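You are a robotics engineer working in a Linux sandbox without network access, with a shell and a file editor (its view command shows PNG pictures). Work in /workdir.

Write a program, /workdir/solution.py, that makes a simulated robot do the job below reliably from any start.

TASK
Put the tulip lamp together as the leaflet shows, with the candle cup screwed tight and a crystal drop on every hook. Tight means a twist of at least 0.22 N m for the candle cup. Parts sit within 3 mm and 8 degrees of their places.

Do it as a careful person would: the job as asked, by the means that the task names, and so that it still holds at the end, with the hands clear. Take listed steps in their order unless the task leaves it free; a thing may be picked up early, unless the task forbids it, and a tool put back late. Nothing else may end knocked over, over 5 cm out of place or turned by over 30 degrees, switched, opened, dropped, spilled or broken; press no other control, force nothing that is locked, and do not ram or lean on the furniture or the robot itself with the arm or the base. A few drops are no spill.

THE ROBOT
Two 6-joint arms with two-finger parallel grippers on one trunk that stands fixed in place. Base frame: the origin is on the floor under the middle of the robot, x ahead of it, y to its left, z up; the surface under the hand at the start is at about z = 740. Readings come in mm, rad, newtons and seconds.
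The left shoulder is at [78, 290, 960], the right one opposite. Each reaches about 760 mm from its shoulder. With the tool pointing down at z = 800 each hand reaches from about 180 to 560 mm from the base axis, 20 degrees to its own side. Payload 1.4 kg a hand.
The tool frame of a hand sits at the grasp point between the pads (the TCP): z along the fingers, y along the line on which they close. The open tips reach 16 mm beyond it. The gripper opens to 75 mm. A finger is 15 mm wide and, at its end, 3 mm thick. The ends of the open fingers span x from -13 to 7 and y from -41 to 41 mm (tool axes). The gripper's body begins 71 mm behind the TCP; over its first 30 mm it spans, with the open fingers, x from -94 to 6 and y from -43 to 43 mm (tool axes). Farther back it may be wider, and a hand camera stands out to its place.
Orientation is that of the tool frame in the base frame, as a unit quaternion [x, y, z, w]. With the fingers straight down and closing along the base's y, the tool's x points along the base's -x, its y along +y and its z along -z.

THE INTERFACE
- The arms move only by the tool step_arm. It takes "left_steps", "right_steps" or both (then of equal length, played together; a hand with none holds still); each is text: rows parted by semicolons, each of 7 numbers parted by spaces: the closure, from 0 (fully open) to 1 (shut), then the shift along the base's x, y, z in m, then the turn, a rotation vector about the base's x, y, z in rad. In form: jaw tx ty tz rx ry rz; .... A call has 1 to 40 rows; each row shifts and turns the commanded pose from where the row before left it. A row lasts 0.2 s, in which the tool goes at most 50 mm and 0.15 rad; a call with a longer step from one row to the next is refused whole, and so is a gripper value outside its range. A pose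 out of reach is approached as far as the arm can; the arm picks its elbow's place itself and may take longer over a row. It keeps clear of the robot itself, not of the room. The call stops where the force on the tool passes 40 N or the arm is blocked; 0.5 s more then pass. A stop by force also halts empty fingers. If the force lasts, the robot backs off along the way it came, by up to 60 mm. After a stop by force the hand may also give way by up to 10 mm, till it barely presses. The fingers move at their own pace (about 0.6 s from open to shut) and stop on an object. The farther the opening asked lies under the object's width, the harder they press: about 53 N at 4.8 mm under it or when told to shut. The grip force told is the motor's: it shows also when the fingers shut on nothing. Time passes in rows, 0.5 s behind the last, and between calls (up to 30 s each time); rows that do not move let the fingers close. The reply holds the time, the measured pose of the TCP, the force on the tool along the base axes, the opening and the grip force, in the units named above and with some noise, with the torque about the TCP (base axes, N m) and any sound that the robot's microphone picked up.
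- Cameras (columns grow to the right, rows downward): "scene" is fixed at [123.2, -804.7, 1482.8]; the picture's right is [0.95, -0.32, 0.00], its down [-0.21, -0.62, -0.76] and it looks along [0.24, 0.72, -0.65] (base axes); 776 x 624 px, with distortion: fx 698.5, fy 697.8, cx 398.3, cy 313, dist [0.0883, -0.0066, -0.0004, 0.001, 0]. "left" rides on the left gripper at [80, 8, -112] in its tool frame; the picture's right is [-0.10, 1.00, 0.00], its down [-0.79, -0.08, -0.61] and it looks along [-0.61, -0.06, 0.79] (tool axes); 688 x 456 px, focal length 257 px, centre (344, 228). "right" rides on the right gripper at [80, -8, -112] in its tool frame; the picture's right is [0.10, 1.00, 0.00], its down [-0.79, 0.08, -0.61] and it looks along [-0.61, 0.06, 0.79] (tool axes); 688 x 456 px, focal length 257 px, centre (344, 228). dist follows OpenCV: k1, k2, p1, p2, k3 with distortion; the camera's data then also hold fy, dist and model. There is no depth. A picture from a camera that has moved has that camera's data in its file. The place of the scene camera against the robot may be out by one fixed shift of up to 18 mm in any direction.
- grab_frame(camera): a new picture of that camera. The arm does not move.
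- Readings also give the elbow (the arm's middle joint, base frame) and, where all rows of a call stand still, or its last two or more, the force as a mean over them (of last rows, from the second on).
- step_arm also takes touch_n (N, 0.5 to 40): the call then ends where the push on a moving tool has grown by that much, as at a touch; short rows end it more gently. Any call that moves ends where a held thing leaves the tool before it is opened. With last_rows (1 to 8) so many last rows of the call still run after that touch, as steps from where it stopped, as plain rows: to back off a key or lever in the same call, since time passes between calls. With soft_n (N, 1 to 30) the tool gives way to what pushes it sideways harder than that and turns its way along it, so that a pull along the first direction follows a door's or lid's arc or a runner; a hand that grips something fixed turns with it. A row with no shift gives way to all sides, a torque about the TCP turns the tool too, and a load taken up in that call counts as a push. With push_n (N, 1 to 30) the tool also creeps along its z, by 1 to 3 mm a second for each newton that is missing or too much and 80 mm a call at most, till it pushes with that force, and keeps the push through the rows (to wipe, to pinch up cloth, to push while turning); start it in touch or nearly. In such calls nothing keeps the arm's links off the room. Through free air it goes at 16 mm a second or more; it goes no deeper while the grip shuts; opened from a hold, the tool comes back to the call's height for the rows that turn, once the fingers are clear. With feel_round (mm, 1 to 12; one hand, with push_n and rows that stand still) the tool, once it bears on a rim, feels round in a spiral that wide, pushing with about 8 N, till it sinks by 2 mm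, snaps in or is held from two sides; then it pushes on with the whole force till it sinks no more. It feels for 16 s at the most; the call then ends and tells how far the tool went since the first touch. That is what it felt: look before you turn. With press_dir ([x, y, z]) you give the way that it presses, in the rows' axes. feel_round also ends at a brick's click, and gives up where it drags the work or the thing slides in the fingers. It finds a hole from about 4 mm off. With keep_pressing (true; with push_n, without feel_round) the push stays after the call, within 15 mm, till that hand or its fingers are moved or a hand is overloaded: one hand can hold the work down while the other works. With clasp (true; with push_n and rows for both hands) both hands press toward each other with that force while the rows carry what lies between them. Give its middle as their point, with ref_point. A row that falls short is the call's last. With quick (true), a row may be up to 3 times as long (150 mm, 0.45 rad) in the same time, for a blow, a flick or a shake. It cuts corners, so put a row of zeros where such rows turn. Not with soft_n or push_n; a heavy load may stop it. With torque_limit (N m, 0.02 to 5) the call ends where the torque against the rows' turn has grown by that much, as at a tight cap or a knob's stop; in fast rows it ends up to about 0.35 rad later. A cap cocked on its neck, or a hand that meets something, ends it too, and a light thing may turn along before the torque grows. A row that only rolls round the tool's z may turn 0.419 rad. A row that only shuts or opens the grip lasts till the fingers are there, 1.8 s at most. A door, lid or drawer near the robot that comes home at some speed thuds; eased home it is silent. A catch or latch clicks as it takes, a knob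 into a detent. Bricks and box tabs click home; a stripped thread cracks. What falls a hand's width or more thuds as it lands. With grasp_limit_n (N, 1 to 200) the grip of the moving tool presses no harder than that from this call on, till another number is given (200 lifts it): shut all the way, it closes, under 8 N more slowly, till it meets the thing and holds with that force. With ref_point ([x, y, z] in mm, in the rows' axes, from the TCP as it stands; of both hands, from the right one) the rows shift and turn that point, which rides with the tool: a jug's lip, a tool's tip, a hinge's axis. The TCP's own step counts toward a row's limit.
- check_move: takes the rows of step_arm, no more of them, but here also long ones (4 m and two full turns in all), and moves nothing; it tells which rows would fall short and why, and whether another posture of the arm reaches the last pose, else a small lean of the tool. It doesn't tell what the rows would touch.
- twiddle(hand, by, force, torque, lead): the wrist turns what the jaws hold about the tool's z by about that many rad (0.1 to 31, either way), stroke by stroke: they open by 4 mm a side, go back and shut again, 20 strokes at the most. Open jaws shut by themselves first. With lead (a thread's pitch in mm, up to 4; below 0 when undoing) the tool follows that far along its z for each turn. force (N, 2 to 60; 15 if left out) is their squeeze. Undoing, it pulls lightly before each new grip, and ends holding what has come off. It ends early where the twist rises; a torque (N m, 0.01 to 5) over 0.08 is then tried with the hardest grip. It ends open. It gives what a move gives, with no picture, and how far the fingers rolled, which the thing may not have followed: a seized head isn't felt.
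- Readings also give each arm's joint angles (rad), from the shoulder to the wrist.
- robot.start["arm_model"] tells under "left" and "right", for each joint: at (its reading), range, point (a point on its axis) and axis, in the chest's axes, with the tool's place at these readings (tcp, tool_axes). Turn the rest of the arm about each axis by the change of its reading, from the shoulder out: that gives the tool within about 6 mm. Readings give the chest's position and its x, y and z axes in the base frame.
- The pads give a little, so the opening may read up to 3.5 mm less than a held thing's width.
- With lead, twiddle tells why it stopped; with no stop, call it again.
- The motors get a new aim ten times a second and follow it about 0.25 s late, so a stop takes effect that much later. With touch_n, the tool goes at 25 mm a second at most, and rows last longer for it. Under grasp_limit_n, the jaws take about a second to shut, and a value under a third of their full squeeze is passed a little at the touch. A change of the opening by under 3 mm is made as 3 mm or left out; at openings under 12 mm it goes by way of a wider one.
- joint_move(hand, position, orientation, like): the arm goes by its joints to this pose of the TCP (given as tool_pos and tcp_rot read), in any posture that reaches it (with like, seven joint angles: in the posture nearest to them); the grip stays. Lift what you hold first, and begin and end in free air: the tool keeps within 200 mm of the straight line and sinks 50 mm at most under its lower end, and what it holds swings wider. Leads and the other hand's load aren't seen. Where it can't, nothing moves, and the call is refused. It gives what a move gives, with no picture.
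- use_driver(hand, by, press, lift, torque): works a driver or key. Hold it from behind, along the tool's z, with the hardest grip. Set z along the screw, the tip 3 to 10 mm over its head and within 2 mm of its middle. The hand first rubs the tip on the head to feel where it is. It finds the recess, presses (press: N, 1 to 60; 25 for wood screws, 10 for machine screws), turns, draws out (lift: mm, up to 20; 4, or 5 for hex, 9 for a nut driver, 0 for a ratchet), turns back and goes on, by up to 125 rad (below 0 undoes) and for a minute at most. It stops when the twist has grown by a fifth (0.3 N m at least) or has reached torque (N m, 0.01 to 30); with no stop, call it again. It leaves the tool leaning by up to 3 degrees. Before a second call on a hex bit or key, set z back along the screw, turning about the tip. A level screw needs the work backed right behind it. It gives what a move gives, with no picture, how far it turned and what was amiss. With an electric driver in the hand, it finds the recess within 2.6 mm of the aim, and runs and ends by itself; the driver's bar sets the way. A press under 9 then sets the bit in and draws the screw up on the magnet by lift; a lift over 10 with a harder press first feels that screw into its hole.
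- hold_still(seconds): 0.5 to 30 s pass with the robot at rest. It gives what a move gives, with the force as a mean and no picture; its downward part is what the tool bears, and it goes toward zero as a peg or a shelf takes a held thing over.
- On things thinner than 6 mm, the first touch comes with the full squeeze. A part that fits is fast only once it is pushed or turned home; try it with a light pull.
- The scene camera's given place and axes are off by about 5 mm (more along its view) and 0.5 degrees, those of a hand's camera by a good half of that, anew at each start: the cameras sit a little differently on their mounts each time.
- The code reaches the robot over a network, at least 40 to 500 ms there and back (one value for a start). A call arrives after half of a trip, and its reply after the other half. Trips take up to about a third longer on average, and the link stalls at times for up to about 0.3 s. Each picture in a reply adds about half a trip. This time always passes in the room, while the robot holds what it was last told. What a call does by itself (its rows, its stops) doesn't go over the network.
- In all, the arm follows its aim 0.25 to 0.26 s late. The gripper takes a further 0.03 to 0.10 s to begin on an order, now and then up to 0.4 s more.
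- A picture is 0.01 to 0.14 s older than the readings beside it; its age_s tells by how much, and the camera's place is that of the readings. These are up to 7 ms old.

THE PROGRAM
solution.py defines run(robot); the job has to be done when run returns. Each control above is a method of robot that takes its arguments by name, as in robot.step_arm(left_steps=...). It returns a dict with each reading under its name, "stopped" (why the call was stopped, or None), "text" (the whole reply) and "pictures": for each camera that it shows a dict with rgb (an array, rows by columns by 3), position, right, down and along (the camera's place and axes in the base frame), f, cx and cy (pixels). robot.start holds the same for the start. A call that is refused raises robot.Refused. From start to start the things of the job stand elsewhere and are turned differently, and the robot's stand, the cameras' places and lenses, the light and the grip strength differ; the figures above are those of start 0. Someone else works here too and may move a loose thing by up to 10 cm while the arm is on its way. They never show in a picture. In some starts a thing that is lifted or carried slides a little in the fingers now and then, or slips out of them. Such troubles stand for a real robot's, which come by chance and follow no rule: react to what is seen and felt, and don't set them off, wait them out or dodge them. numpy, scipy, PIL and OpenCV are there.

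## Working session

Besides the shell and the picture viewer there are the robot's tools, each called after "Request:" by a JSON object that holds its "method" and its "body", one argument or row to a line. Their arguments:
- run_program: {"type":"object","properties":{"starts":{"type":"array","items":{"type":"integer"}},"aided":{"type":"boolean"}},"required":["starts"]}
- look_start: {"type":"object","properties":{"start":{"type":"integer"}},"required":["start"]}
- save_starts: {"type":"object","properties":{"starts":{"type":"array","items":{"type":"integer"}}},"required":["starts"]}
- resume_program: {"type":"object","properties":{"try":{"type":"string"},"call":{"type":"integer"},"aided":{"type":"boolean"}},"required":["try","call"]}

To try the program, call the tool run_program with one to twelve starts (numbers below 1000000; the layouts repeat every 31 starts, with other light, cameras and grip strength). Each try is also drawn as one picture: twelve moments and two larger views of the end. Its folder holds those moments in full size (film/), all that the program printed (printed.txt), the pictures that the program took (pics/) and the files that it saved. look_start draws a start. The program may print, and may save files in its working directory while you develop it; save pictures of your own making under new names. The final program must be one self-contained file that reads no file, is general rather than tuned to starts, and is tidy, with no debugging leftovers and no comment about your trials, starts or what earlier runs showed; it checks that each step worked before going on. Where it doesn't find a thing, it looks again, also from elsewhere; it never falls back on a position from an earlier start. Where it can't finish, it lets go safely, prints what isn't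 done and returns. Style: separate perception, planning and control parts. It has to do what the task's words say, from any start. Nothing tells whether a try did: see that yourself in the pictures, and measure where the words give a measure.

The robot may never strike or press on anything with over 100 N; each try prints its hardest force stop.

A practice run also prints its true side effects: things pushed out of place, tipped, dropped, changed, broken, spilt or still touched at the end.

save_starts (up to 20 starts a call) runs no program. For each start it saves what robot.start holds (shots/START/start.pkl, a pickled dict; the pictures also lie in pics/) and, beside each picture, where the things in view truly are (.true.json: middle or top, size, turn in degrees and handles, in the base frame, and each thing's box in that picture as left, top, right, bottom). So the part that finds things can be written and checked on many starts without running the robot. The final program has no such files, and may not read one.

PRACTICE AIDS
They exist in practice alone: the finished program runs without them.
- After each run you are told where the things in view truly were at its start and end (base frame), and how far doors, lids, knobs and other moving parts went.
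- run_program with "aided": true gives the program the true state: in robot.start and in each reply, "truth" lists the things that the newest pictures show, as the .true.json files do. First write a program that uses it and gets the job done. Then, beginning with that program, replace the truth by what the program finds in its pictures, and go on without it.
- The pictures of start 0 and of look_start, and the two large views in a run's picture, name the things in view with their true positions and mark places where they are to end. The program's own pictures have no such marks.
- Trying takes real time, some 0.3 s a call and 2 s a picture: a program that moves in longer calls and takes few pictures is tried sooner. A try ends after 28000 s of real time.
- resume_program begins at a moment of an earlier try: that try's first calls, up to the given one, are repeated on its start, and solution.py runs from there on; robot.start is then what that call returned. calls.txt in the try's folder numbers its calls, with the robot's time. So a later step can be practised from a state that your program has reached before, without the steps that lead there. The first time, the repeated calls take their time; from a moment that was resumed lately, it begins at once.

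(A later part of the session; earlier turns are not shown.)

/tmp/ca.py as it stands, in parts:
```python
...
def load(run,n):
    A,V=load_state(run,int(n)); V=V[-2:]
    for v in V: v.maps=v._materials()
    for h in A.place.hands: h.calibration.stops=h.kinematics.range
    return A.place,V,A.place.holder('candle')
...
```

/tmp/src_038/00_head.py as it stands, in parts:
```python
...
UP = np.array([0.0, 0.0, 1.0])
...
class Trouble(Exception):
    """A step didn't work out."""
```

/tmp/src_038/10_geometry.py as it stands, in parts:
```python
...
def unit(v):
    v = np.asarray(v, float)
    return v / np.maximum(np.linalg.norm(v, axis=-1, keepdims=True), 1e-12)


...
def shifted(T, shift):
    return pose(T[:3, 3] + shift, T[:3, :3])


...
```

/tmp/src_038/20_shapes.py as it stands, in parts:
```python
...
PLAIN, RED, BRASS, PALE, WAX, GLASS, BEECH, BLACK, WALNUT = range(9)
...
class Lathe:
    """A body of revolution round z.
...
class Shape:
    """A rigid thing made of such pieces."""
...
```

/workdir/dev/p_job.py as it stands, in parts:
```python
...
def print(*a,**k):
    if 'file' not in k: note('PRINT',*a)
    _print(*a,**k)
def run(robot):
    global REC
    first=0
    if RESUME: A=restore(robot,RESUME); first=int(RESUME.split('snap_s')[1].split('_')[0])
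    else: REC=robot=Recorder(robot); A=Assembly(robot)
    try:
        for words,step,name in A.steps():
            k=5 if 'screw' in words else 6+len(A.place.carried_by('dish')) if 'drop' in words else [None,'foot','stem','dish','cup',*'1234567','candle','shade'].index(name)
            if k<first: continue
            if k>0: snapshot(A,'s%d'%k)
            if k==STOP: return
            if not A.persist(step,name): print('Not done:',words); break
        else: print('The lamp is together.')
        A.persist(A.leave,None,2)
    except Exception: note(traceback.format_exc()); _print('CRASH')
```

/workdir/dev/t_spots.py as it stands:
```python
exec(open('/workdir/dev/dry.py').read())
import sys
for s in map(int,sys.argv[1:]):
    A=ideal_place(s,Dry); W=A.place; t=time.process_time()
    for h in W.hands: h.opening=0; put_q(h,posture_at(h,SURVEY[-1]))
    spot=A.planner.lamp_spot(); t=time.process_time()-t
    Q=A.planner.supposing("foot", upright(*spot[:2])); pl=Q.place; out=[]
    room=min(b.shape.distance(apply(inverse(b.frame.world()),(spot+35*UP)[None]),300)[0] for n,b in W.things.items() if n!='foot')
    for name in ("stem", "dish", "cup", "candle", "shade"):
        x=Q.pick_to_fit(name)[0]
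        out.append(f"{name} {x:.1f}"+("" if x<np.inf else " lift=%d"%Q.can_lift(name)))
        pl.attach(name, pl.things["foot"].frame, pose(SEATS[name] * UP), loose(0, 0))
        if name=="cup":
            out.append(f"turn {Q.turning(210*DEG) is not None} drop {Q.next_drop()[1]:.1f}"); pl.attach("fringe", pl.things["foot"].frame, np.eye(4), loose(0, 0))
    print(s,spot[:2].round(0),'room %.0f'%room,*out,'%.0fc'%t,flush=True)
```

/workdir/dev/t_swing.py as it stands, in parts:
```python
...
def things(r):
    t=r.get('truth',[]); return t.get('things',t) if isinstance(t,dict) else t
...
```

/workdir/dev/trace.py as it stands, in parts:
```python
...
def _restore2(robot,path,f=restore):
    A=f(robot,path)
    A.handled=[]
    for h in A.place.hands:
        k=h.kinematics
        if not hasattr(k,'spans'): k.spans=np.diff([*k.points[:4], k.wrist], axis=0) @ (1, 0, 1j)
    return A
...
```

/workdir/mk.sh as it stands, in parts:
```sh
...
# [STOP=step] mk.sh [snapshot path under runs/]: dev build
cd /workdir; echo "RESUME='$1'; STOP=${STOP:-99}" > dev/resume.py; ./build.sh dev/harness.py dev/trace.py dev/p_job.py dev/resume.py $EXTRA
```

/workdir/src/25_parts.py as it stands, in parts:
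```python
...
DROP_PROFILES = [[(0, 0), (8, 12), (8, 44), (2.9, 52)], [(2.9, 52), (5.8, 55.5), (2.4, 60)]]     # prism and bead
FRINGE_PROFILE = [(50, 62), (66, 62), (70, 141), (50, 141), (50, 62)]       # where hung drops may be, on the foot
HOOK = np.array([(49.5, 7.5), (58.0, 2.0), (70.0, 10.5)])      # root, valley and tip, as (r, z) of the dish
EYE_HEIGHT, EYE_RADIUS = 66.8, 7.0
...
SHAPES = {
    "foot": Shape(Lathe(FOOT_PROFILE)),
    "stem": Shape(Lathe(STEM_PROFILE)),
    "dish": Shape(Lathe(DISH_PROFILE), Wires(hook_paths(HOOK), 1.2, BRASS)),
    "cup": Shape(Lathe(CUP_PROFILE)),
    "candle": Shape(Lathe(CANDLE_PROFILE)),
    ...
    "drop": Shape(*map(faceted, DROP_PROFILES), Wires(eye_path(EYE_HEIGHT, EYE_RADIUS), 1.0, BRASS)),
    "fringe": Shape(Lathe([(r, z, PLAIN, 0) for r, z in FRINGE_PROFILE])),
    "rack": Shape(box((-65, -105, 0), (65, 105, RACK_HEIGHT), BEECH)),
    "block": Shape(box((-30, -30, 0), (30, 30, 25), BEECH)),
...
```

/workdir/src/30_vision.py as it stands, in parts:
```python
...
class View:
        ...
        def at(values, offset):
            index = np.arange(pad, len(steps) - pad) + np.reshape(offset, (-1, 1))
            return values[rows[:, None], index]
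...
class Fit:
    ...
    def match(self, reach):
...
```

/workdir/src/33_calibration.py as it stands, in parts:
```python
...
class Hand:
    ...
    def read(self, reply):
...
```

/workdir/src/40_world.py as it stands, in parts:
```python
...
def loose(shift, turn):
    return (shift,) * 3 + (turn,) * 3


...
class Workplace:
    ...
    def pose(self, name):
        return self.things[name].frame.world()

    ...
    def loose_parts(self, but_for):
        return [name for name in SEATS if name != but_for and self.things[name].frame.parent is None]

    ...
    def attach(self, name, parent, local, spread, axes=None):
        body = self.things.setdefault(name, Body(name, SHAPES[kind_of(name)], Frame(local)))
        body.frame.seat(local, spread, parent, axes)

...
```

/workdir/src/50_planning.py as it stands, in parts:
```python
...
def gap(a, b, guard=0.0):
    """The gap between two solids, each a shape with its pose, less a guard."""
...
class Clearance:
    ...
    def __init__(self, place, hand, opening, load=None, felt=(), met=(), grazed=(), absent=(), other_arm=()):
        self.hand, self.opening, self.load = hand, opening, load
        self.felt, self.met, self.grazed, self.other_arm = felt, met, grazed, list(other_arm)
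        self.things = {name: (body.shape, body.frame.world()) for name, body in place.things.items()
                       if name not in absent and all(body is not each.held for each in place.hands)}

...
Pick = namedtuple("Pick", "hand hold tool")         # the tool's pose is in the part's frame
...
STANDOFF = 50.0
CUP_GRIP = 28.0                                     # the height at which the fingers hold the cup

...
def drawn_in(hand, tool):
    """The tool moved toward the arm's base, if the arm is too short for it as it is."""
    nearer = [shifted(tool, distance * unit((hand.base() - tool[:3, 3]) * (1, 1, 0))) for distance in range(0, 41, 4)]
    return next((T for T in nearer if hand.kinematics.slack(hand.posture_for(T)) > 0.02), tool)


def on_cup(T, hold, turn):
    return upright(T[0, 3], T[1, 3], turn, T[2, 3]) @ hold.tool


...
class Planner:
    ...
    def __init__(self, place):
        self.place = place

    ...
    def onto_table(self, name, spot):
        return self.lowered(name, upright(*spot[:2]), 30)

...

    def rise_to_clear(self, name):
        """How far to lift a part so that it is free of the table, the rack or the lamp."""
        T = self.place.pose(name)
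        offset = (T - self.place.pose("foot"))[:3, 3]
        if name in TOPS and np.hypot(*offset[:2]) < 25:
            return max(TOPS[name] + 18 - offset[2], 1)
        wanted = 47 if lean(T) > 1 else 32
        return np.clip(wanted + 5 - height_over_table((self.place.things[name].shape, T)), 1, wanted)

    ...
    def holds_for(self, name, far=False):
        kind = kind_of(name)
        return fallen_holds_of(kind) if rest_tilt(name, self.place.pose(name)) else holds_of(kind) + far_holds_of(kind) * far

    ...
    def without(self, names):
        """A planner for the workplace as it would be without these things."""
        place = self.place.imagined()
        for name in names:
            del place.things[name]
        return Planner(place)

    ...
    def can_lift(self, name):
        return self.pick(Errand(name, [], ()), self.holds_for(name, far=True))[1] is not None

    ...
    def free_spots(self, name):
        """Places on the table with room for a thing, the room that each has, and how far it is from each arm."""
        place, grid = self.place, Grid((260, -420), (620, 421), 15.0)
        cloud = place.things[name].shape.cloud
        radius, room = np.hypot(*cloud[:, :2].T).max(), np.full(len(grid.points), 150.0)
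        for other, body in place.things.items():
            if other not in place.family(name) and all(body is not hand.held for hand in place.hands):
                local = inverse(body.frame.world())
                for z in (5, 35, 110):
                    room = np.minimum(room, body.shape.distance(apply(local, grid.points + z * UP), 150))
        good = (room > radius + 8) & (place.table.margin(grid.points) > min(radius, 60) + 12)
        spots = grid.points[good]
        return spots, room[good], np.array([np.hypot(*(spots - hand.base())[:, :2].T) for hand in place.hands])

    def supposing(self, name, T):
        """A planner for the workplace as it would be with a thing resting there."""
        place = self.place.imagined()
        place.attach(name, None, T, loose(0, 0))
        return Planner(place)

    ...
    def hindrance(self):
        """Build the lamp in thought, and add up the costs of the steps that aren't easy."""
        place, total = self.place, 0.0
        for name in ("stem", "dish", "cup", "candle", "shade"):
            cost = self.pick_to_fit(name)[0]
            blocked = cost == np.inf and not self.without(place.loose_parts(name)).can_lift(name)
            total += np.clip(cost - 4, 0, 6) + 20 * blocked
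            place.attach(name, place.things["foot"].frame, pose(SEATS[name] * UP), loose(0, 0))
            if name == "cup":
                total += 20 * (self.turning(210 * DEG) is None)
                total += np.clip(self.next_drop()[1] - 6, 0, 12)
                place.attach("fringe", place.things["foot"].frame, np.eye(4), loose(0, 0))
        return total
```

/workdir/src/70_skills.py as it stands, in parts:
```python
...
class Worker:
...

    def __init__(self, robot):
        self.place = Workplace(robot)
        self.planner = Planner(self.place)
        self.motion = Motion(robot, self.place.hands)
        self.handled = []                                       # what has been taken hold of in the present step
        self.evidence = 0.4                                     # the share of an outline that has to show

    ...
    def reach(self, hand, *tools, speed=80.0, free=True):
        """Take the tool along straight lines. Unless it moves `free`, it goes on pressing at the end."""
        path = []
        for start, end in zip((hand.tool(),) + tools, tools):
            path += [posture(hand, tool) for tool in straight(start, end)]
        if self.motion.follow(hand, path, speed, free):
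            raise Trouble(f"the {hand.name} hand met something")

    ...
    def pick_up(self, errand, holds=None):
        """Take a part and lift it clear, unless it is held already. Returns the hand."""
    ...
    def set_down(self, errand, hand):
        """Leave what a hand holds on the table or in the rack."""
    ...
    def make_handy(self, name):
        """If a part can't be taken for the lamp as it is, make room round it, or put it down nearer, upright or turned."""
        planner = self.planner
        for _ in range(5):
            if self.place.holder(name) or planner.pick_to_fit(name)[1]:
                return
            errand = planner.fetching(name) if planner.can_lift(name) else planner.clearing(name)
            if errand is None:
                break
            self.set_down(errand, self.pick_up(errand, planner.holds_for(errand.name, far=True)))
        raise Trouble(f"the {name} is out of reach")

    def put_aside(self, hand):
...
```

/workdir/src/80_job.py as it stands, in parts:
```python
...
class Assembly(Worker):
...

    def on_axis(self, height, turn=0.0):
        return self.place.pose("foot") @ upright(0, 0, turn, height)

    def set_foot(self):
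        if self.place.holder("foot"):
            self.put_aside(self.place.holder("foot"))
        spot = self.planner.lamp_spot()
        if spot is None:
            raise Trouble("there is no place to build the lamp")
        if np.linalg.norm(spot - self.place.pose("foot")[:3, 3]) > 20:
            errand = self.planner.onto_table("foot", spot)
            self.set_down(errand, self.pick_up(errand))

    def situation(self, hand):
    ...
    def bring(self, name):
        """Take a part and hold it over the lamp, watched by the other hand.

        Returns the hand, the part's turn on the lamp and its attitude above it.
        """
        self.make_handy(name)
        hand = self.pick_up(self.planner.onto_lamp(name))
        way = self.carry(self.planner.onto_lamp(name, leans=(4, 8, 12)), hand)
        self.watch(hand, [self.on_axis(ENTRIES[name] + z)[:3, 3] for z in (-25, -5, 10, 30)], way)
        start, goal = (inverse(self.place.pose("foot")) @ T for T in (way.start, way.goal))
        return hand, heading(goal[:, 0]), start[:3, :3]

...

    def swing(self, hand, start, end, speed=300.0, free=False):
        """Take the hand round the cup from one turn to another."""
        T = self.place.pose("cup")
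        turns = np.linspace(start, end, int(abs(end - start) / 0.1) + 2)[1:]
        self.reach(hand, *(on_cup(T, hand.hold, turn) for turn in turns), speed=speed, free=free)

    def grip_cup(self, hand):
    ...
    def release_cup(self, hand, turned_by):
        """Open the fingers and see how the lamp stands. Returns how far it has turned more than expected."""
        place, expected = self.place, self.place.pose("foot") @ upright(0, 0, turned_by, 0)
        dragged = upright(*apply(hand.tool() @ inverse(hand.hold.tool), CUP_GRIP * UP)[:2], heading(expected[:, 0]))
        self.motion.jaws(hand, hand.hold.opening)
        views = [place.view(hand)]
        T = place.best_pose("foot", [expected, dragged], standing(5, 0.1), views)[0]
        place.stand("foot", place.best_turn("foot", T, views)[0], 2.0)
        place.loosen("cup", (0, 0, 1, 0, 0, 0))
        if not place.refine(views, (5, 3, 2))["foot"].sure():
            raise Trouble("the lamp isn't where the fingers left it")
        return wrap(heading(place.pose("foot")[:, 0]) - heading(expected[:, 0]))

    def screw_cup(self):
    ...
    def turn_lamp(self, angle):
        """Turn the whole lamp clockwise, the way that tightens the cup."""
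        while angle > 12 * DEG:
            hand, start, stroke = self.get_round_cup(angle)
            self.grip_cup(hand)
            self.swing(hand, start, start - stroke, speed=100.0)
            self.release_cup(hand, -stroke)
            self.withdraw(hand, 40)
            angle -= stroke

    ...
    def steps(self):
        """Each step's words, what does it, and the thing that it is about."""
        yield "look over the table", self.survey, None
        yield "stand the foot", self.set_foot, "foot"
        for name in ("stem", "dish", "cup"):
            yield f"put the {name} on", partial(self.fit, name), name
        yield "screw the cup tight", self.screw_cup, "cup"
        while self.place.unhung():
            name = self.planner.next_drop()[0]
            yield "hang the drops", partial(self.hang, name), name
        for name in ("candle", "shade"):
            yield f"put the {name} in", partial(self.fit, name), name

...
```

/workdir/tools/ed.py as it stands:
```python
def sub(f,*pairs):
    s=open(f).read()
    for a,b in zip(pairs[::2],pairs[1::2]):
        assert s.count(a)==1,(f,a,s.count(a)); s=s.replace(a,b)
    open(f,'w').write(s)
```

Request:
{"method": "run_program", "body": {
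  "starts": [282,294,288,292,297,299,284,280,298,306,308,290],
  "aided": true
}}

```text
start 282: the program ran to its end; ended at 1115 s after 424 calls; force stops 0; side effects: none; picture: runs/048_start282/film.png
truly, at the start (base frame, mm): lamp foot middle [481.0, -65.0, 816.0], turned -78.0 degrees; lamp stem middle [656.0, -22.0, 790.0], turned 131.0 degrees; drip dish middle [455.0, 140.0, 747.0], turned 60.0 degrees; crystal drop middle [426.0, -296.0, 782.0], turned 19.0 degrees; crystal drop middle [449.0, -362.0, 782.0], turned 19.0 degrees; crystal drop middle [471.0, -428.0, 782.0], turned 19.0 degrees; crystal drop middle [492.0, -273.0, 782.0], turned 19.0 degrees; crystal drop middle [515.0, -339.0, 782.0], turned 19.0 degrees; crystal drop middle [538.0, -405.0, 782.0], turned 19.0 degrees; stub candle middle [661.0, 170.0, 780.0], turned -17.0 degrees; tulip shade middle [658.0, 261.0, 801.0], turned 162.0 degrees; candle cup middle [418.0, 368.0, 760.0], turned 74.0 degrees; candle block middle [510.0, 340.0, 752.0], turned -90.0 degrees; prism rack middle [482.0, -350.0, 754.0], turned -71.0 degrees
truly, at the end (base frame, mm): lamp foot middle [447.0, -36.0, 816.0], turned 43.0 degrees; lamp stem middle [447.0, -35.0, 820.0], turned -96.0 degrees; drip dish middle [447.0, -36.0, 877.0], turned 149.0 degrees; crystal drop middle [498.0, -9.0, 839.0], turned -148.0 degrees; crystal drop middle [448.0, 22.0, 839.0], turned -90.0 degrees; crystal drop middle [496.0, -67.0, 839.0], turned 150.0 degrees; crystal drop middle [395.0, -63.0, 839.0], turned 34.0 degrees; crystal drop middle [446.0, -94.0, 839.0], turned 89.0 degrees; crystal drop middle [398.0, -5.0, 839.0], turned -32.0 degrees; stub candle middle [447.0, -36.0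, 943.0], turned -89.0 degrees; tulip shade middle [448.0, -36.0, 964.0], turned 159.0 degrees; candle cup middle [447.0, -36.0, 900.0], turned 136.0 degrees; prism rack middle [482.0, -350.0, 754.0], turned -71.0 degrees; candle block middle [510.0, 340.0, 752.0], turned -90.0 degrees
The lamp is together.

start 294: the program ran to its end; ended at 1148 s after 494 calls; force stops 0; side effects: none; picture: runs/048_start294/film.png
truly, at the start (base frame, mm): lamp foot middle [668.0, 19.0, 816.0], turned 140.0 degrees; lamp stem middle [524.0, -138.0, 790.0], turned 111.0 degrees; drip dish middle [386.0, -85.0, 747.0], turned 144.0 degrees; crystal drop middle [373.0, -283.0, 782.0], turned 23.0 degrees; crystal drop middle [401.0, -347.0, 782.0], turned 23.0 degrees; crystal drop middle [428.0, -412.0, 782.0], turned 23.0 degrees; crystal drop middle [438.0, -255.0, 782.0], turned 23.0 degrees; crystal drop middle [465.0, -320.0, 782.0], turned 23.0 degrees; crystal drop middle [493.0, -384.0, 782.0], turned 23.0 degrees; stub candle middle [510.0, -6.0, 780.0], turned 20.0 degrees; tulip shade middle [395.0, 264.0, 801.0], turned -57.0 degrees; candle cup middle [457.0, 92.0, 760.0], turned 97.0 degrees; prism rack middle [433.0, -333.0, 754.0], turned -67.0 degrees; candle block middle [510.0, 340.0, 752.0], turned -90.0 degrees
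truly, at the end (base frame, mm): lamp foot middle [533.0, 209.0, 816.0], turned -149.0 degrees; lamp stem middle [533.0, 210.0, 820.0], turned -150.0 degrees; drip dish middle [534.0, 209.0, 877.0], turned -130.0 degrees; crystal drop middle [553.0, 155.0, 839.0], turned 112.0 degrees; crystal drop middle [591.0, 200.0, 839.0], turned 172.0 degrees; crystal drop middle [571.0, 253.0, 839.0], turned -129.0 degrees; crystal drop middle [514.0, 264.0, 839.0], turned -67.0 degrees; crystal drop middle [476.0, 220.0, 839.0], turned -10.0 degrees; crystal drop middle [496.0, 165.0, 839.0], turned 50.0 degrees; stub candle middle [533.0, 210.0, 943.0], turned 43.0 degrees; tulip shade middle [534.0, 209.0, 964.0], turned -78.0 degrees; candle cup middle [533.0, 209.0, 900.0], turned 61.0 degrees; prism rack middle [433.0, -333.0, 754.0], turned -67.0 degrees; candle block middle [510.0, 340.0, 752.0], turned -90.0 degrees
The lamp is together.

start 288: the program ran to its end; ended at 1142 s after 471 calls; force stops 0; side effects: none; picture: runs/048_start288/film.png
truly, at the start (base frame, mm): lamp foot middle [660.0, 134.0, 816.0], turned 143.0 degrees; lamp stem middle [580.0, -64.0, 790.0], turned 144.0 degrees; drip dish middle [441.0, 47.0, 747.0], turned 126.0 degrees; crystal drop middle [389.0, -169.0, 782.0], turned 5.0 degrees; crystal drop middle [395.0, -239.0, 782.0], turned 5.0 degrees; crystal drop middle [401.0, -309.0, 782.0], turned 5.0 degrees; crystal drop middle [459.0, -163.0, 782.0], turned 5.0 degrees; crystal drop middle [465.0, -233.0, 782.0], turned 5.0 degrees; crystal drop middle [471.0, -303.0, 782.0], turned 5.0 degrees; stub candle middle [507.0, 255.0, 780.0], turned 172.0 degrees; tulip shade middle [391.0, 246.0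, 801.0], turned -164.0 degrees; candle cup middle [389.0, 353.0, 760.0], turned 53.0 degrees; prism rack middle [430.0, -236.0, 754.0], turned -85.0 degrees; candle block middle [510.0, 440.0, 752.0], turned -90.0 degrees
truly, at the end (base frame, mm): lamp foot middle [536.0, 193.0, 816.0], turned -155.0 degrees; lamp stem middle [536.0, 194.0, 820.0], turned -140.0 degrees; drip dish middle [536.0, 194.0, 877.0], turned -162.0 degrees; crystal drop middle [580.0, 155.0, 839.0], turned 143.0 degrees; crystal drop middle [591.0, 212.0, 839.0], turned -158.0 degrees; crystal drop middle [493.0, 233.0, 839.0], turned -40.0 degrees; crystal drop middle [548.0, 250.0, 839.0], turned -96.0 degrees; crystal drop middle [525.0, 137.0, 839.0], turned 78.0 degrees; crystal drop middle [482.0, 175.0, 839.0], turned 22.0 degrees; stub candle middle [507.0, 255.0, 780.0], turned 172.0 degrees; tulip shade middle [391.0, 246.0, 801.0], turned -164.0 degrees; candle cup middle [536.0, 193.0, 900.0], turned 131.0 degrees; prism rack middle [429.0, -236.0, 754.0], turned -85.0 degrees; candle block middle [510.0, 440.0, 752.0], turned -90.0 degrees
Trouble: the candle is out of reach
Trouble: the candle is out of reach
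Trouble: the candle is out of reach
Trouble: the candle is out of reach
Trouble: the candle is out of reach
Trouble: the candle is out of reach
Trouble: the candle is out of reach
Trouble: the candle is out of reach
Not done: put the candle in

start 292: the program ran to its end; ended at 1125 s after 527 calls; force stops 0; side effects: none; picture: runs/048_start292/film.png
truly, at the start (base frame, mm): lamp foot middle [762.0, -322.0, 816.0], turned -99.0 degrees; lamp stem middle [744.0, -202.0, 790.0], turned -5.0 degrees; drip dish middle [698.0, -21.0, 747.0], turned -21.0 degrees; crystal drop middle [497.0, -250.0, 782.0], turned -2.0 degrees; crystal drop middle [494.0, -320.0, 782.0], turned -2.0 degrees; crystal drop middle [492.0, -390.0, 782.0], turned -2.0 degrees; crystal drop middle [567.0, -252.0, 782.0], turned -2.0 degrees; crystal drop middle [564.0, -322.0, 782.0], turned -2.0 degrees; crystal drop middle [561.0, -392.0, 782.0], turned -2.0 degrees; stub candle middle [531.0, 323.0, 780.0], turned 12.0 degrees; tulip shade middle [536.0, 88.0, 801.0], turned -71.0 degrees; candle cup middle [482.0, -72.0, 760.0], turned 148.0 degrees; prism rack middle [529.0, -321.0, 754.0], turned -92.0 degrees
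truly, at the end (base frame, mm): lamp foot middle [491.0, 255.0, 816.0], turned -156.0 degrees; lamp stem middle [491.0, 254.0, 820.0], turned -54.0 degrees; drip dish middle [491.0, 255.0, 877.0], turned -105.0 degrees; crystal drop middle [506.0, 311.0, 839.0], turned -104.0 degrees; crystal drop middle [547.0, 270.0, 839.0], turned -164.0 degrees; crystal drop middle [532.0, 214.0, 839.0], turned 136.0 degrees; crystal drop middle [476.0, 199.0, 839.0], turned 76.0 degrees; crystal drop middle [435.0, 240.0, 839.0], turned 16.0 degrees; crystal drop middle [450.0, 296.0, 839.0], turned -45.0 degrees; stub candle middle [531.0, 323.0, 780.0], turned 12.0 degrees; tulip shade middle [536.0, 88.0, 801.0], turned -71.0 degrees; candle cup middle [491.0, 255.0, 900.0], turned 44.0 degrees; prism rack middle [528.0, -321.0, 754.0], turned -92.0 degrees
Trouble: the dish doesn't sit in the hand as it should
Trouble: the candle is out of reach
Trouble: the candle is out of reach
Trouble: the candle is out of reach
Trouble: the candle is out of reach
Trouble: the candle is out of reach
Trouble: the candle is out of reach
Trouble: the candle is out of reach
Trouble: the candle is out of reach
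Not done: put the candle in

start 297: the program ran to its end; ended at 1041 s after 494 calls; force stops 0; side effects: none; picture: runs/048_start297/film.png
truly, at the start (base frame, mm): lamp foot middle [621.0, -69.0, 816.0], turned 5.0 degrees; lamp stem middle [666.0, 47.0, 790.0], turned -125.0 degrees; drip dish middle [450.0, -125.0, 747.0], turned -99.0 degrees; crystal drop middle [447.0, -265.0, 782.0], turned -7.0 degrees; crystal drop middle [439.0, -335.0, 782.0], turned -7.0 degrees; crystal drop middle [431.0, -404.0, 782.0], turned -7.0 degrees; crystal drop middle [516.0, -273.0, 782.0], turned -7.0 degrees; crystal drop middle [508.0, -343.0, 782.0], turned -7.0 degrees; crystal drop middle [500.0, -412.0, 782.0], turned -7.0 degrees; stub candle middle [454.0, 239.0, 780.0], turned 59.0 degrees; tulip shade middle [507.0, 59.0, 801.0], turned 6.0 degrees; candle cup middle [589.0, 183.0, 760.0], turned -7.0 degrees; candle block middle [560.0, 340.0, 752.0], turned -90.0 degrees; prism rack middle [474.0, -339.0, 754.0], turned -97.0 degrees
truly, at the end (base frame, mm): lamp foot middle [408.0, 388.0, 816.0], turned -100.0 degrees; lamp stem middle [408.0, 388.0, 820.0], turned 155.0 degrees; drip dish middle [408.0, 388.0, 877.0], turned -170.0 degrees; crystal drop middle [429.0, 442.0, 839.0], turned -109.0 degrees; crystal drop middle [465.0, 398.0, 839.0], turned -168.0 degrees; crystal drop middle [446.0, 343.0, 839.0], turned 131.0 degrees; crystal drop middle [388.0, 334.0, 839.0], turned 70.0 degrees; crystal drop middle [351.0, 379.0, 839.0], turned 10.0 degrees; crystal drop middle [372.0, 433.0, 839.0], turned -50.0 degrees; stub candle middle [408.0, 388.0, 943.0], turned 52.0 degrees; tulip shade middle [409.0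, 388.0, 964.0], turned 58.0 degrees; candle cup middle [408.0, 388.0, 900.0], turned -166.0 degrees; prism rack middle [473.0, -339.0, 754.0], turned -97.0 degrees; candle block middle [560.0, 340.0, 752.0], turned -90.0 degrees
The lamp is together.

start 299: the program ran to its end; ended at 999 s after 463 calls; force stops 0; side effects: none; picture: runs/048_start299/film.png
truly, at the start (base frame, mm): lamp foot middle [593.0, -75.0, 816.0], turned 91.0 degrees; lamp stem middle [676.0, 70.0, 790.0], turned 15.0 degrees; drip dish middle [422.0, -38.0, 747.0], turned -163.0 degrees; crystal drop middle [446.0, -240.0, 782.0], turned -3.0 degrees; crystal drop middle [442.0, -310.0, 782.0], turned -3.0 degrees; crystal drop middle [438.0, -380.0, 782.0], turned -3.0 degrees; crystal drop middle [516.0, -244.0, 782.0], turned -3.0 degrees; crystal drop middle [512.0, -314.0, 782.0], turned -3.0 degrees; crystal drop middle [508.0, -384.0, 782.0], turned -3.0 degrees; stub candle middle [418.0, 354.0, 780.0], turned -94.0 degrees; tulip shade middle [503.0, 226.0, 801.0], turned -19.0 degrees; candle cup middle [372.0, 220.0, 760.0], turned -178.0 degrees; prism rack middle [477.0, -312.0, 754.0], turned -93.0 degrees; candle block middle [510.0, 390.0, 752.0], turned -90.0 degrees
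truly, at the end (base frame, mm): lamp foot middle [373.0, 109.0, 816.0], turned -14.0 degrees; lamp stem middle [373.0, 108.0, 820.0], turned -140.0 degrees; drip dish middle [373.0, 108.0, 877.0], turned 57.0 degrees; crystal drop middle [404.0, 157.0, 839.0], turned -121.0 degrees; crystal drop middle [431.0, 106.0, 839.0], turned 179.0 degrees; crystal drop middle [400.0, 57.0, 839.0], turned 119.0 degrees; crystal drop middle [342.0, 59.0, 839.0], turned 58.0 degrees; crystal drop middle [315.0, 111.0, 839.0], turned -1.0 degrees; crystal drop middle [346.0, 160.0, 839.0], turned -61.0 degrees; tulip shade middle [374.0, 109.0, 964.0], turned -40.0 degrees; candle cup middle [373.0, 109.0, 900.0], turned 44.0 degrees; prism rack middle [476.0, -312.0, 754.0], turned -93.0 degrees; candle block middle [510.0, 390.0, 752.0], turned -90.0 degrees
The lamp is together.

start 284: the program ran to its end; ended at 1339 s after 585 calls; force stops 0; side effects: none; picture: runs/048_start284/film.png
truly, at the start (base frame, mm): lamp foot middle [654.0, 14.0, 816.0], turned -11.0 degrees; lamp stem middle [467.0, 322.0, 790.0], turned 135.0 degrees; drip dish middle [491.0, 148.0, 747.0], turned -1.0 degrees; crystal drop middle [473.0, -238.0, 782.0], turned -6.0 degrees; crystal drop middle [465.0, -308.0, 782.0], turned -6.0 degrees; crystal drop middle [457.0, -377.0, 782.0], turned -6.0 degrees; crystal drop middle [542.0, -246.0, 782.0], turned -6.0 degrees; crystal drop middle [535.0, -315.0, 782.0], turned -6.0 degrees; crystal drop middle [527.0, -385.0, 782.0], turned -6.0 degrees; stub candle middle [659.0, 202.0, 780.0], turned 6.0 degrees; tulip shade middle [811.0, 266.0, 801.0], turned 31.0 degrees; candle cup middle [462.0, -10.0, 760.0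], turned 3.0 degrees; candle block middle [560.0, 340.0, 752.0], turned -90.0 degrees; prism rack middle [500.0, -311.0, 754.0], turned -96.0 degrees
truly, at the end (base frame, mm): lamp foot middle [483.0, -100.0, 816.0], turned -78.0 degrees; lamp stem middle [483.0, -101.0, 820.0], turned 41.0 degrees; drip dish middle [483.0, -100.0, 877.0], turned -59.0 degrees; crystal drop middle [512.0, -50.0, 839.0], turned -119.0 degrees; crystal drop middle [541.0, -99.0, 839.0], turned -178.0 degrees; crystal drop middle [513.0, -150.0, 839.0], turned 122.0 degrees; crystal drop middle [455.0, -151.0, 839.0], turned 62.0 degrees; crystal drop middle [425.0, -102.0, 839.0], turned 7.0 degrees; crystal drop middle [453.0, -51.0, 839.0], turned -59.0 degrees; tulip shade middle [484.0, -100.0, 964.0], turned -68.0 degrees; candle cup middle [483.0, -100.0, 900.0], turned -33.0 degrees; prism rack middle [499.0, -311.0, 754.0], turned -96.0 degrees; candle block middle [560.0, 340.0, 752.0], turned -90.0 degrees
Trouble: the dish slipped out
Trouble: the fingers don't get round the drop 6
Trouble: the fingers don't get round the shade
The lamp is together.

start 280: the program ran to its end; ended at 1187 s after 472 calls; force stops 0; side effects: none; picture: runs/048_start280/film.png
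truly, at the start (base frame, mm): lamp foot middle [564.0, -89.0, 816.0], turned 173.0 degrees; lamp stem middle [483.0, 98.0, 790.0], turned 134.0 degrees; drip dish middle [330.0, 28.0, 747.0], turned -111.0 degrees; crystal drop middle [364.0, -190.0, 782.0], turned 4.0 degrees; crystal drop middle [368.0, -260.0, 782.0], turned 4.0 degrees; crystal drop middle [373.0, -330.0, 782.0], turned 4.0 degrees; crystal drop middle [434.0, -186.0, 782.0], turned 4.0 degrees; crystal drop middle [438.0, -256.0, 782.0], turned 4.0 degrees; crystal drop middle [443.0, -326.0, 782.0], turned 4.0 degrees; stub candle middle [448.0, 284.0, 780.0], turned 117.0 degrees; tulip shade middle [548.0, 395.0, 801.0], turned -6.0 degrees; candle cup middle [519.0, 21.0, 760.0], turned -176.0 degrees; prism rack middle [403.0, -258.0, 754.0], turned -86.0 degrees; candle block middle [410.0, 390.0, 752.0], turned -90.0 degrees
truly, at the end (base frame, mm): lamp foot middle [338.0, 213.0, 816.0], turned -12.0 degrees; lamp stem middle [337.0, 213.0, 820.0], turned -110.0 degrees; drip dish middle [337.0, 213.0, 877.0], turned 45.0 degrees; crystal drop middle [296.0, 171.0, 839.0], turned 49.0 degrees; crystal drop middle [281.0, 227.0, 839.0], turned -14.0 degrees; crystal drop middle [393.0, 198.0, 839.0], turned 166.0 degrees; crystal drop middle [378.0, 254.0, 839.0], turned -133.0 degrees; crystal drop middle [322.0, 269.0, 839.0], turned -74.0 degrees; crystal drop middle [353.0, 157.0, 839.0], turned 105.0 degrees; stub candle middle [338.0, 213.0, 943.0], turned 127.0 degrees; tulip shade middle [338.0, 213.0, 964.0], turned -39.0 degrees; candle cup middle [338.0, 213.0, 900.0], turned -37.0 degrees; candle block middle [410.0, 390.0, 752.0], turned -90.0 degrees; prism rack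 middle [404.0, -258.0, 754.0], turned -86.0 degrees
The lamp is together.

start 298: the program ran to its end; ended at 1062 s after 478 calls; force stops 0; side effects: none; picture: runs/048_start298/film.png
truly, at the start (base frame, mm): lamp foot middle [482.0, -119.0, 816.0], turned -93.0 degrees; lamp stem middle [613.0, -176.0, 790.0], turned 144.0 degrees; drip dish middle [557.0, 56.0, 747.0], turned -174.0 degrees; crystal drop middle [378.0, -309.0, 782.0], turned 28.0 degrees; crystal drop middle [411.0, -370.0, 782.0], turned 28.0 degrees; crystal drop middle [445.0, -432.0, 782.0], turned 28.0 degrees; crystal drop middle [440.0, -275.0, 782.0], turned 28.0 degrees; crystal drop middle [473.0, -337.0, 782.0], turned 28.0 degrees; crystal drop middle [506.0, -399.0, 782.0], turned 28.0 degrees; stub candle middle [622.0, 303.0, 780.0], turned 173.0 degrees; tulip shade middle [751.0, 110.0, 801.0], turned -144.0 degrees; candle cup middle [388.0, 310.0, 760.0], turned -146.0 degrees; prism rack middle [442.0, -354.0, 754.0], turned -62.0 degrees; candle block middle [510.0, 340.0, 752.0], turned -90.0 degrees
truly, at the end (base frame, mm): lamp foot middle [371.0, 125.0, 816.0], turned -110.0 degrees; lamp stem middle [371.0, 125.0, 820.0], turned 144.0 degrees; drip dish middle [371.0, 125.0, 877.0], turned 168.0 degrees; crystal drop middle [427.0, 113.0, 839.0], turned 170.0 degrees; crystal drop middle [409.0, 168.0, 839.0], turned -130.0 degrees; crystal drop middle [314.0, 136.0, 839.0], turned -10.0 degrees; crystal drop middle [352.0, 180.0, 839.0], turned -70.0 degrees; crystal drop middle [332.0, 81.0, 839.0], turned 50.0 degrees; crystal drop middle [390.0, 70.0, 839.0], turned 108.0 degrees; tulip shade middle [371.0, 124.0,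 964.0], turned -166.0 degrees; candle cup middle [371.0, 125.0, 900.0], turned -158.0 degrees; prism rack middle [442.0, -353.0, 754.0], turned -62.0 degrees; candle block middle [510.0, 340.0, 752.0], turned -90.0 degrees
The lamp is together.

start 306: the program ran to its end; ended at 1169 s after 530 calls; force stops 0; side effects: none; picture: runs/048_start306/film.png
truly, at the start (base frame, mm): lamp foot middle [483.0, 5.0, 816.0], turned 88.0 degrees; lamp stem middle [467.0, 171.0, 790.0], turned -31.0 degrees; drip dish middle [301.0, 69.0, 747.0], turned 39.0 degrees; crystal drop middle [480.0, -137.0, 782.0], turned -30.0 degrees; crystal drop middle [444.0, -197.0, 782.0], turned -30.0 degrees; crystal drop middle [409.0, -257.0, 782.0], turned -30.0 degrees; crystal drop middle [540.0, -172.0, 782.0], turned -30.0 degrees; crystal drop middle [505.0, -232.0, 782.0], turned -30.0 degrees; crystal drop middle [469.0, -293.0, 782.0], turned -30.0 degrees; stub candle middle [269.0, 395.0, 780.0], turned -68.0 degrees; tulip shade middle [645.0, 373.0, 801.0], turned 77.0 degrees; candle cup middle [353.0, 223.0, 760.0], turned 93.0 degrees; prism rack middle [475.0, -215.0, 754.0], turned -120.0 degrees; candle block middle [410.0, 440.0, 752.0], turned -90.0 degrees
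truly, at the end (base frame, mm): lamp foot middle [473.0, 69.0, 816.0], turned -9.0 degrees; lamp stem middle [472.0, 68.0, 820.0], turned -167.0 degrees; drip dish middle [473.0, 69.0, 877.0], turned -18.0 degrees; crystal drop middle [528.0, 51.0, 839.0], turned 165.0 degrees; crystal drop middle [430.0, 30.0, 839.0], turned 44.0 degrees; crystal drop middle [484.0, 12.0, 839.0], turned 103.0 degrees; crystal drop middle [417.0, 86.0, 839.0], turned -19.0 degrees; crystal drop middle [461.0, 125.0, 839.0], turned -76.0 degrees; crystal drop middle [516.0, 108.0, 839.0], turned -136.0 degrees; stub candle middle [473.0, 68.0, 943.0], turned 161.0 degrees; tulip shade middle [472.0, 67.0, 964.0], turned 45.0 degrees; candle cup middle [473.0, 69.0, 900.0], turned -52.0 degrees; candle block middle [410.0, 440.0, 752.0], turned -90.0 degrees; prism rack middle [472.0, -213.0, 754.0], turned -119.0 degrees
Trouble: the stem slipped out
The lamp is together.

start 308: the program ran to its end; ended at 1056 s after 450 calls; force stops 0; side effects: none; picture: runs/048_start308/film.png
truly, at the start (base frame, mm): lamp foot middle [591.0, -81.0, 816.0], turned 159.0 degrees; lamp stem middle [578.0, 398.0, 790.0], turned -115.0 degrees; drip dish middle [403.0, 59.0, 747.0], turned 129.0 degrees; crystal drop middle [454.0, -232.0, 782.0], turned 1.0 degrees; crystal drop middle [455.0, -302.0, 782.0], turned 1.0 degrees; crystal drop middle [456.0, -372.0, 782.0], turned 1.0 degrees; crystal drop middle [524.0, -231.0, 782.0], turned 1.0 degrees; crystal drop middle [525.0, -301.0, 782.0], turned 1.0 degrees; crystal drop middle [526.0, -371.0, 782.0], turned 1.0 degrees; stub candle middle [398.0, 269.0, 780.0], turned 61.0 degrees; tulip shade middle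 [605.0, 113.0, 801.0], turned -156.0 degrees; candle cup middle [479.0, 233.0, 760.0], turned -126.0 degrees; prism rack middle [490.0, -302.0, 754.0], turned -89.0 degrees; candle block middle [460.0, 340.0, 752.0], turned -90.0 degrees; leaflet middle [727.0, -417.0, 873.0], turned -78.0 degrees
truly, at the end (base frame, mm): lamp foot middle [445.0, -73.0, 816.0], turned -81.0 degrees; lamp stem middle [446.0, -73.0, 820.0], turned -57.0 degrees; drip dish middle [445.0, -73.0, 877.0], turned -157.0 degrees; crystal drop middle [451.0, -16.0, 839.0], turned -95.0 degrees; crystal drop middle [498.0, -50.0, 839.0], turned -156.0 degrees; crystal drop middle [492.0, -108.0, 839.0], turned 144.0 degrees; crystal drop middle [392.0, -97.0, 839.0], turned 23.0 degrees; crystal drop middle [439.0, -131.0, 839.0], turned 83.0 degrees; crystal drop middle [399.0, -38.0, 839.0], turned -38.0 degrees; stub candle middle [445.0, -73.0, 943.0], turned -4.0 degrees; tulip shade middle [446.0, -73.0, 964.0], turned -150.0 degrees; candle cup middle [445.0, -73.0, 900.0], turned -84.0 degrees; candle block middle [460.0, 340.0, 752.0], turned -90.0 degrees; prism rack middle [490.0, -302.0, 754.0], turned -89.0 degrees
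The lamp is together.

start 290: the program ran to its end; ended at 1030 s after 483 calls; force stops 0; side effects: none; picture: runs/048_start290/film.png
truly, at the start (base frame, mm): lamp foot middle [609.0, -151.0, 816.0], turned 56.0 degrees; lamp stem middle [468.0, -45.0, 790.0], turned 162.0 degrees; drip dish middle [339.0, 147.0, 747.0], turned 144.0 degrees; crystal drop middle [406.0, -151.0, 782.0], turned 0.0 degrees; crystal drop middle [405.0, -222.0, 782.0], turned 0.0 degrees; crystal drop middle [405.0, -292.0, 782.0], turned 0.0 degrees; crystal drop middle [476.0, -152.0, 782.0], turned 0.0 degrees; crystal drop middle [475.0, -222.0, 782.0], turned 0.0 degrees; crystal drop middle [475.0, -292.0, 782.0], turned 0.0 degrees; stub candle middle [686.0, 76.0, 780.0], turned 127.0 degrees; tulip shade middle [597.0, 35.0, 801.0], turned -155.0 degrees; candle cup middle [378.0, 439.0, 760.0], turned -106.0 degrees; prism rack middle [440.0, -222.0, 754.0], turned -90.0 degrees; candle block middle [460.0, 440.0, 752.0], turned -90.0 degrees
truly, at the end (base frame, mm): lamp foot middle [432.0, 267.0, 816.0], turned 39.0 degrees; lamp stem middle [432.0, 266.0, 820.0], turned 153.0 degrees; drip dish middle [432.0, 267.0, 877.0], turned 102.0 degrees; crystal drop middle [421.0, 323.0, 839.0], turned -76.0 degrees; crystal drop middle [476.0, 305.0, 839.0], turned -137.0 degrees; crystal drop middle [487.0, 249.0, 839.0], turned 163.0 degrees; crystal drop middle [444.0, 210.0, 839.0], turned 101.0 degrees; crystal drop middle [389.0, 229.0, 839.0], turned 42.0 degrees; crystal drop middle [378.0, 286.0, 839.0], turned -18.0 degrees; stub candle middle [432.0, 267.0, 943.0], turned -176.0 degrees; tulip shade middle [433.0, 267.0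, 964.0], turned -139.0 degrees; candle cup middle [432.0, 267.0, 900.0], turned -110.0 degrees; candle block middle [460.0, 440.0, 752.0], turned -90.0 degrees; prism rack middle [440.0, -221.0, 754.0], turned -90.0 degrees
Trouble: the right hand met something
The lamp is together.
```

```bash
cd /workdir; cat > tools/drift.py <<'E'
import sys,glob,pickle,re,numpy as np
for run in sorted(glob.glob('/workdir/runs/'+sys.argv[1]+'*')):
    log=open(run+'/log.txt').read().split('\n'); marks={}
    for l in log:
        m=re.match(r' *(\d+) +\d+s +\d+c +(fit \w+|screw_cup|turn_lamp [\d.]+|approach foot Pick\(\w+,tilt\d+)',l)
        if m and m.group(2)!='turn_lamp 0.00': marks.setdefault(int(m.group(1)),[]).append(m.group(2).replace('approach foot Pick(','').replace('turn_lamp ','T').replace('fit ',''))
    f=open(run+'/calls.pkl','rb'); foot=None; out=[]; last=None
    try:
        while 1:
            n,name,a,r=pickle.load(f)
            t=r.get('truth',[]); t=t.get('things',t) if isinstance(t,dict) else t
            if name=='grab_frame':
                for x in t:
                    if x['name']=='lamp foot': foot=np.array(x['centre'][:2])
            if n in marks and foot is not None and n>30:
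                d=foot-last if last is not None else foot
                out.append(('(%d,%d) '%tuple(d) if np.abs(d).max()>1 else '')+','.join(marks[n])); last=foot
    except EOFError: pass
    print(run[-3:],' '.join(out))
E
python3 tools/drift.py 048; python3 tools/drift.py 047
```

```text
280 (336,196) stem dish cup screw_cup,left,tilt0 (5,6) T2.09,left,tilt0 T1.05,left,tilt0 (-2,4) T1.05,left,tilt0 (0,4) T3.14,left,tilt0 (-1,3) candle shade
282 (455,-56) stem dish cup screw_cup,right,tilt15 (-6,12) T3.14,right,tilt15 (-2,8) candle shade
284 (492,-126) stem dish dish cup screw_cup,right,tilt15 (-3,5) T2.09,right,tilt15 (-1,12) T2.09,right,tilt15 (-5,10) candle shade shade
288 (539,161) stem dish cup screw_cup,left,tilt15 (-7,21) T2.09,left,tilt15 (3,6) T2.09,left,tilt15 (1,5) candle candle candle candle candle candle candle candle
290 (354,-8) left,tilt30 (87,280) stem dish cup screw_cup,left,tilt0 (-5,-8) T2.09,left,tilt0 (-4,0) T2.09,left,tilt0 (0,3) candle shade
292 (492,226) stem dish dish cup screw_cup,left,tilt15 (8,20) T1.05,left,tilt0 T1.05,left,tilt0 (-5,0) T1.05,left,tilt0 (-5,3) T1.05,left,tilt0 (0,3) T1.05,left,tilt0 (1,4) candle candle candle candle candle candle candle candle
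294 (521,194) stem dish cup screw_cup,left,tilt15 (4,8) T1.05,left,tilt15 (6,1) T1.05,left,tilt15 (1,2) T1.05,left,tilt15 T1.05,left,tilt15 (3,1) T1.05,left,tilt15 (-1,2) candle shade
297 (422,357) stem dish cup screw_cup,left,tilt0 (-4,14) T1.57,left,tilt0 (-1,7) T1.05,left,tilt0 (-2,5) T1.05,left,tilt0 (-2,0) T1.05,left,tilt0 (-2,2) T1.05,left,tilt0 (-3,3) candle shade
298 (380,126) stem dish cup screw_cup,left,tilt0 (-9,0) T1.05,left,tilt0 (-1,2) T1.05,left,tilt0 T1.05,left,tilt0 T1.05,left,tilt0 candle shade
299 (377,103) stem dish cup screw_cup,left,tilt0 (-1,2) T1.05,left,tilt0 T1.57,left,tilt0 (-1,3) T1.05,left,tilt0 T2.09,left,tilt0 candle shade
306 (458,59) stem stem dish cup screw_cup,left,tilt15 (2,2) T2.09,left,tilt15 (9,9) T3.14,left,tilt15 (4,-1) candle shade
308 (464,-88) stem dish cup screw_cup,right,tilt15 (-16,16) T3.14,right,tilt15 (-3,-1) candle shade
250 (336,-152) right,tilt30 (-39,243) stem dish cup screw_cup,left,tilt0 (0,10) T1.05,left,tilt0 T1.05,left,tilt0 T1.05,left,tilt0 (0,5) T1.05,left,tilt0 (0,4) T1.05,left,tilt0 candle shade
251 (454,-56) stem dish cup screw_cup,right,tilt15 (-6,22) T1.57,left,tilt15 (5,13) T2.09,right,tilt15 (-5,13) T2.09,left,tilt15 (3,-1) candle shade shade shade shade shade shade
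252 (522,-60) right,tilt30 (-73,-12) stem dish cup screw_cup,right,tilt15 (-5,-4) T3.14,right,tilt15 (-2,3) candle shade
254 (467,-70) stem dish cup screw_cup,right,tilt15 (-8,12) T3.14,right,tilt15 (-1,3) candle shade
257 (492,177) stem dish cup screw_cup,left,tilt15 (11,6) T1.05,left,tilt0 (-3,2) T1.57,left,tilt0 (-3,-1) left,tilt0 (2,1) T2.09,left,tilt15 (-1,5) candle candle shade
258 (334,104) stem dish cup screw_cup,left,tilt0 (-10,10) T1.05,left,tilt0 T1.57,left,tilt0 T1.05,left,tilt0 (1,-3) T1.05,left,tilt0 T1.05,left,tilt0 (2,1) candle shade
259 (388,21) stem dish cup screw_cup,left,tilt15 (7,9) T1.05,left,tilt0 (7,-2) T1.05,left,tilt0 (-3,-1) T1.05,left,tilt0 (-2,-1) T1.05,left,tilt0 (1,-2) T1.05,left,tilt0 (2,0) candle shade
261 (762,-322) right,tilt60 (-268,550) stem dish (-8,-6) dish cup screw_cup,left,tilt0 (-3,6) T2.09,left,tilt0 (-2,3) T2.09,left,tilt0 (-5,3) candle shade
263 (507,200) stem dish cup screw_cup,left,tilt15 (3,26) T1.05,left,tilt0 (-2,3) T1.05,left,tilt0 (2,-3) T1.05,left,tilt0 (6,0) left,tilt0 (1,2) T1.05,left,tilt0 (4,0) left,tilt0 (6,5) T1.57,left,tilt15 (5,6) candle shade shade shade shade shade
271 (477,-67) stem dish cup screw_cup,right,tilt15 (-1,6) T2.09,right,tilt15 (-5,6) T1.05,right,tilt0 candle shade
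```

```bash
cd /workdir && cat > /tmp/e.py <<'E'
import sys; sys.path.insert(0,'tools')
from ed import sub
sub('src/25_parts.py','''FRINGE_PROFILE = [(50, 62), (66, 62), (70, 141), (50, 141), (50, 62)]       # where hung drops may be, on the foot
''','''# The room that the lamp takes, at any turn, once the drops hang on it.
LAMP_PROFILE = [(0, 0), (58, 0), (58, 8), (19, 25), (19, 62), (66, 62), (70, 141), (28, 144), (28, 180), (0, 180)]
''','''    "fringe": Shape(Lathe([(r, z, PLAIN, 0) for r, z in FRINGE_PROFILE])),
''','''    "lamp": Shape(Lathe([(r, z, PLAIN, 0) for r, z in LAMP_PROFILE])),
''')
sub('src/50_planning.py','''                place.attach("fringe", place.things["foot"].frame, np.eye(4), loose(0, 0))
''','''                total += 5 * len(self.hemmed_in(CREEP))
''','''CUP_GRIP = 28.0  ''','''CREEP = 25.0                                        # how far the lamp may wander as the cup is tightened
CUP_GRIP = 28.0  ''','''    def rise_to_clear(self, name):''','''    def hemmed_in(self, creep):
        """The last parts, if the lamp with its drops would touch them or keep the hands off, were it this much nearer."""
        names, foot = [], self.place.pose("foot")
        for name in ("candle", "shade"):
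            T = self.place.pose(name)
            toward = (T - foot)[:3, 3] * (1, 1, 0)
            lamp, alone = shifted(foot, creep * unit(toward)), self.without(self.place.loose_parts(name))
            if np.linalg.norm(toward) < 220 and (gap((SHAPES[name], T), (SHAPES["lamp"], lamp)) < 3
                                                 or not alone.supposing("lamp", lamp).can_lift(name)):
                names.append(name)
        return names

    def rise_to_clear(self, name):''','''        good = (room > radius + 8)''','''        if name in ("candle", "shade"):
            room = np.minimum(room, np.hypot(*(grid.points - place.pose("foot")[:3, 3])[:, :2].T) - HOOK[2, 0] - CREEP)
        good = (room > radius + 8)''')
sub('src/70_skills.py','''            self.set_down(errand, self.pick_up(errand, planner.holds_for(errand.name, far=True)))
        raise Trouble(f"the {name} is out of reach")
''','''            self.run_errand(errand)
        raise Trouble(f"the {name} is out of reach")

    def run_errand(self, errand):
        self.set_down(errand, self.pick_up(errand, self.planner.holds_for(errand.name, far=True)))
''')
sub('src/80_job.py','''    def on_axis(self, height, turn=0.0):''','''    def __init__(self, robot):
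        super().__init__(robot)
        self.crept = np.zeros(3)        # how far the lamp has been dragged by the cup

    def on_axis(self, height, turn=0.0):''','''            errand = self.planner.onto_table("foot", spot)
            self.set_down(errand, self.pick_up(errand))
''','''            self.run_errand(self.planner.onto_table("foot", spot))

    def make_room(self, creep=CREEP):
        """Move the last parts away from the lamp while they can still be got at."""
        for errand in filter(None, map(self.planner.fetching, self.planner.hemmed_in(creep))):
            self.run_errand(errand)
''','''    def swing(self, hand, start, end, speed=300.0, free=False):
        """Take the hand round the cup from one turn to another."""
        T = self.place.pose("cup")
        turns = np.linspace(start, end, int(abs(end - start) / 0.1) + 2)[1:]
        self.reach(hand, *(on_cup(T, hand.hold, turn) for turn in turns), speed=speed, free=free)
''','''    def swing(self, hand, start, end, speed=300.0, free=False, shift=0 * UP):
        """Take the hand round the cup from one turn to another, shifting it on the way."""
        T, shares = self.place.pose("cup"), np.linspace(0, 1, int(abs(end - start) / 0.1) + 2)[1:]
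        tools = [on_cup(shifted(T, share * shift), hand.hold, start + share * (end - start)) for share in shares]
        self.reach(hand, *(drawn_in(hand, tool) for tool in tools), speed=speed, free=free)
''','''            raise Trouble("the lamp isn't where the fingers left it")
''','''            raise Trouble("the lamp isn't where the fingers left it")
        self.crept += (place.pose("foot") - expected)[:3, 3]
''','''        """Turn the whole lamp clockwise, the way that tightens the cup."""''','''        """Turn the whole lamp clockwise, the way that tightens the cup, and steer it back to where it stood."""''',
'''            self.swing(hand, start, start - stroke, speed=100.0)
''','''            self.swing(hand, start, start - stroke, speed=100.0, shift=-np.clip(self.crept, -10 * stroke, 10 * stroke))
''','''            self.make_handy(name)
            self.turn_lamp(''','''            self.make_room(CREEP / 3)
            self.make_handy(name)
            self.turn_lamp(''','''        for name in ("stem", "dish", "cup"):
            yield f"put''','''        yield "make room round the foot", self.make_room, "foot"
        for name in ("stem", "dish", "cup"):
            yield f"put''')
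sub('dev/p_job.py',"            if k>0: snapshot","            if k>0 and 'room' not in words: snapshot")
sub('dev/trace.py',"    A.handled=[]\n","    A.handled=[]; A.crept=getattr(A,'crept',np.zeros(3))\n")
sub('dev/t_spots.py','''; pl.attach("fringe", pl.things["foot"].frame, np.eye(4), loose(0, 0))''','''; out.append(str(Q.hemmed_in(CREEP)))''')
E
python3 /tmp/e.py && ./mk.sh; timeout 560 tools/dry 9 13 18 20
```

```text
3035 solution.py
9 fo:L45 @559,134 62c @559,134 63c st:L40 di:L30 cu:L30 (L30 120) dr:R48/15+0.3 dr:R48/0 T120 D D T120 D D ca:L35 sh:L28 552s 216c
13 fo:R60 @484,224 16c ca:L35 @484,224 18c st:R60 di:R40* di:L50 cu:L30 (L0 210) D D T120 D D T120 D D ca:L35 sh:L34 637s 138c
18 fo:L60 @439,345 6c @439,345 7c st:L50 di:L30 cu:L15 (L0 210) D T60 D T60 D T60 D T60 D T60 D ca:L45 sh:L34 689s 79c
20 fo:R45 @424,119 25c sh:L24 @424,119 27c st:L50 di:L10 cu:L45 (L0 210) D T90 D T60 D T60 D T60 D T60 D ca:L45 sh:L34 646s 170c
```

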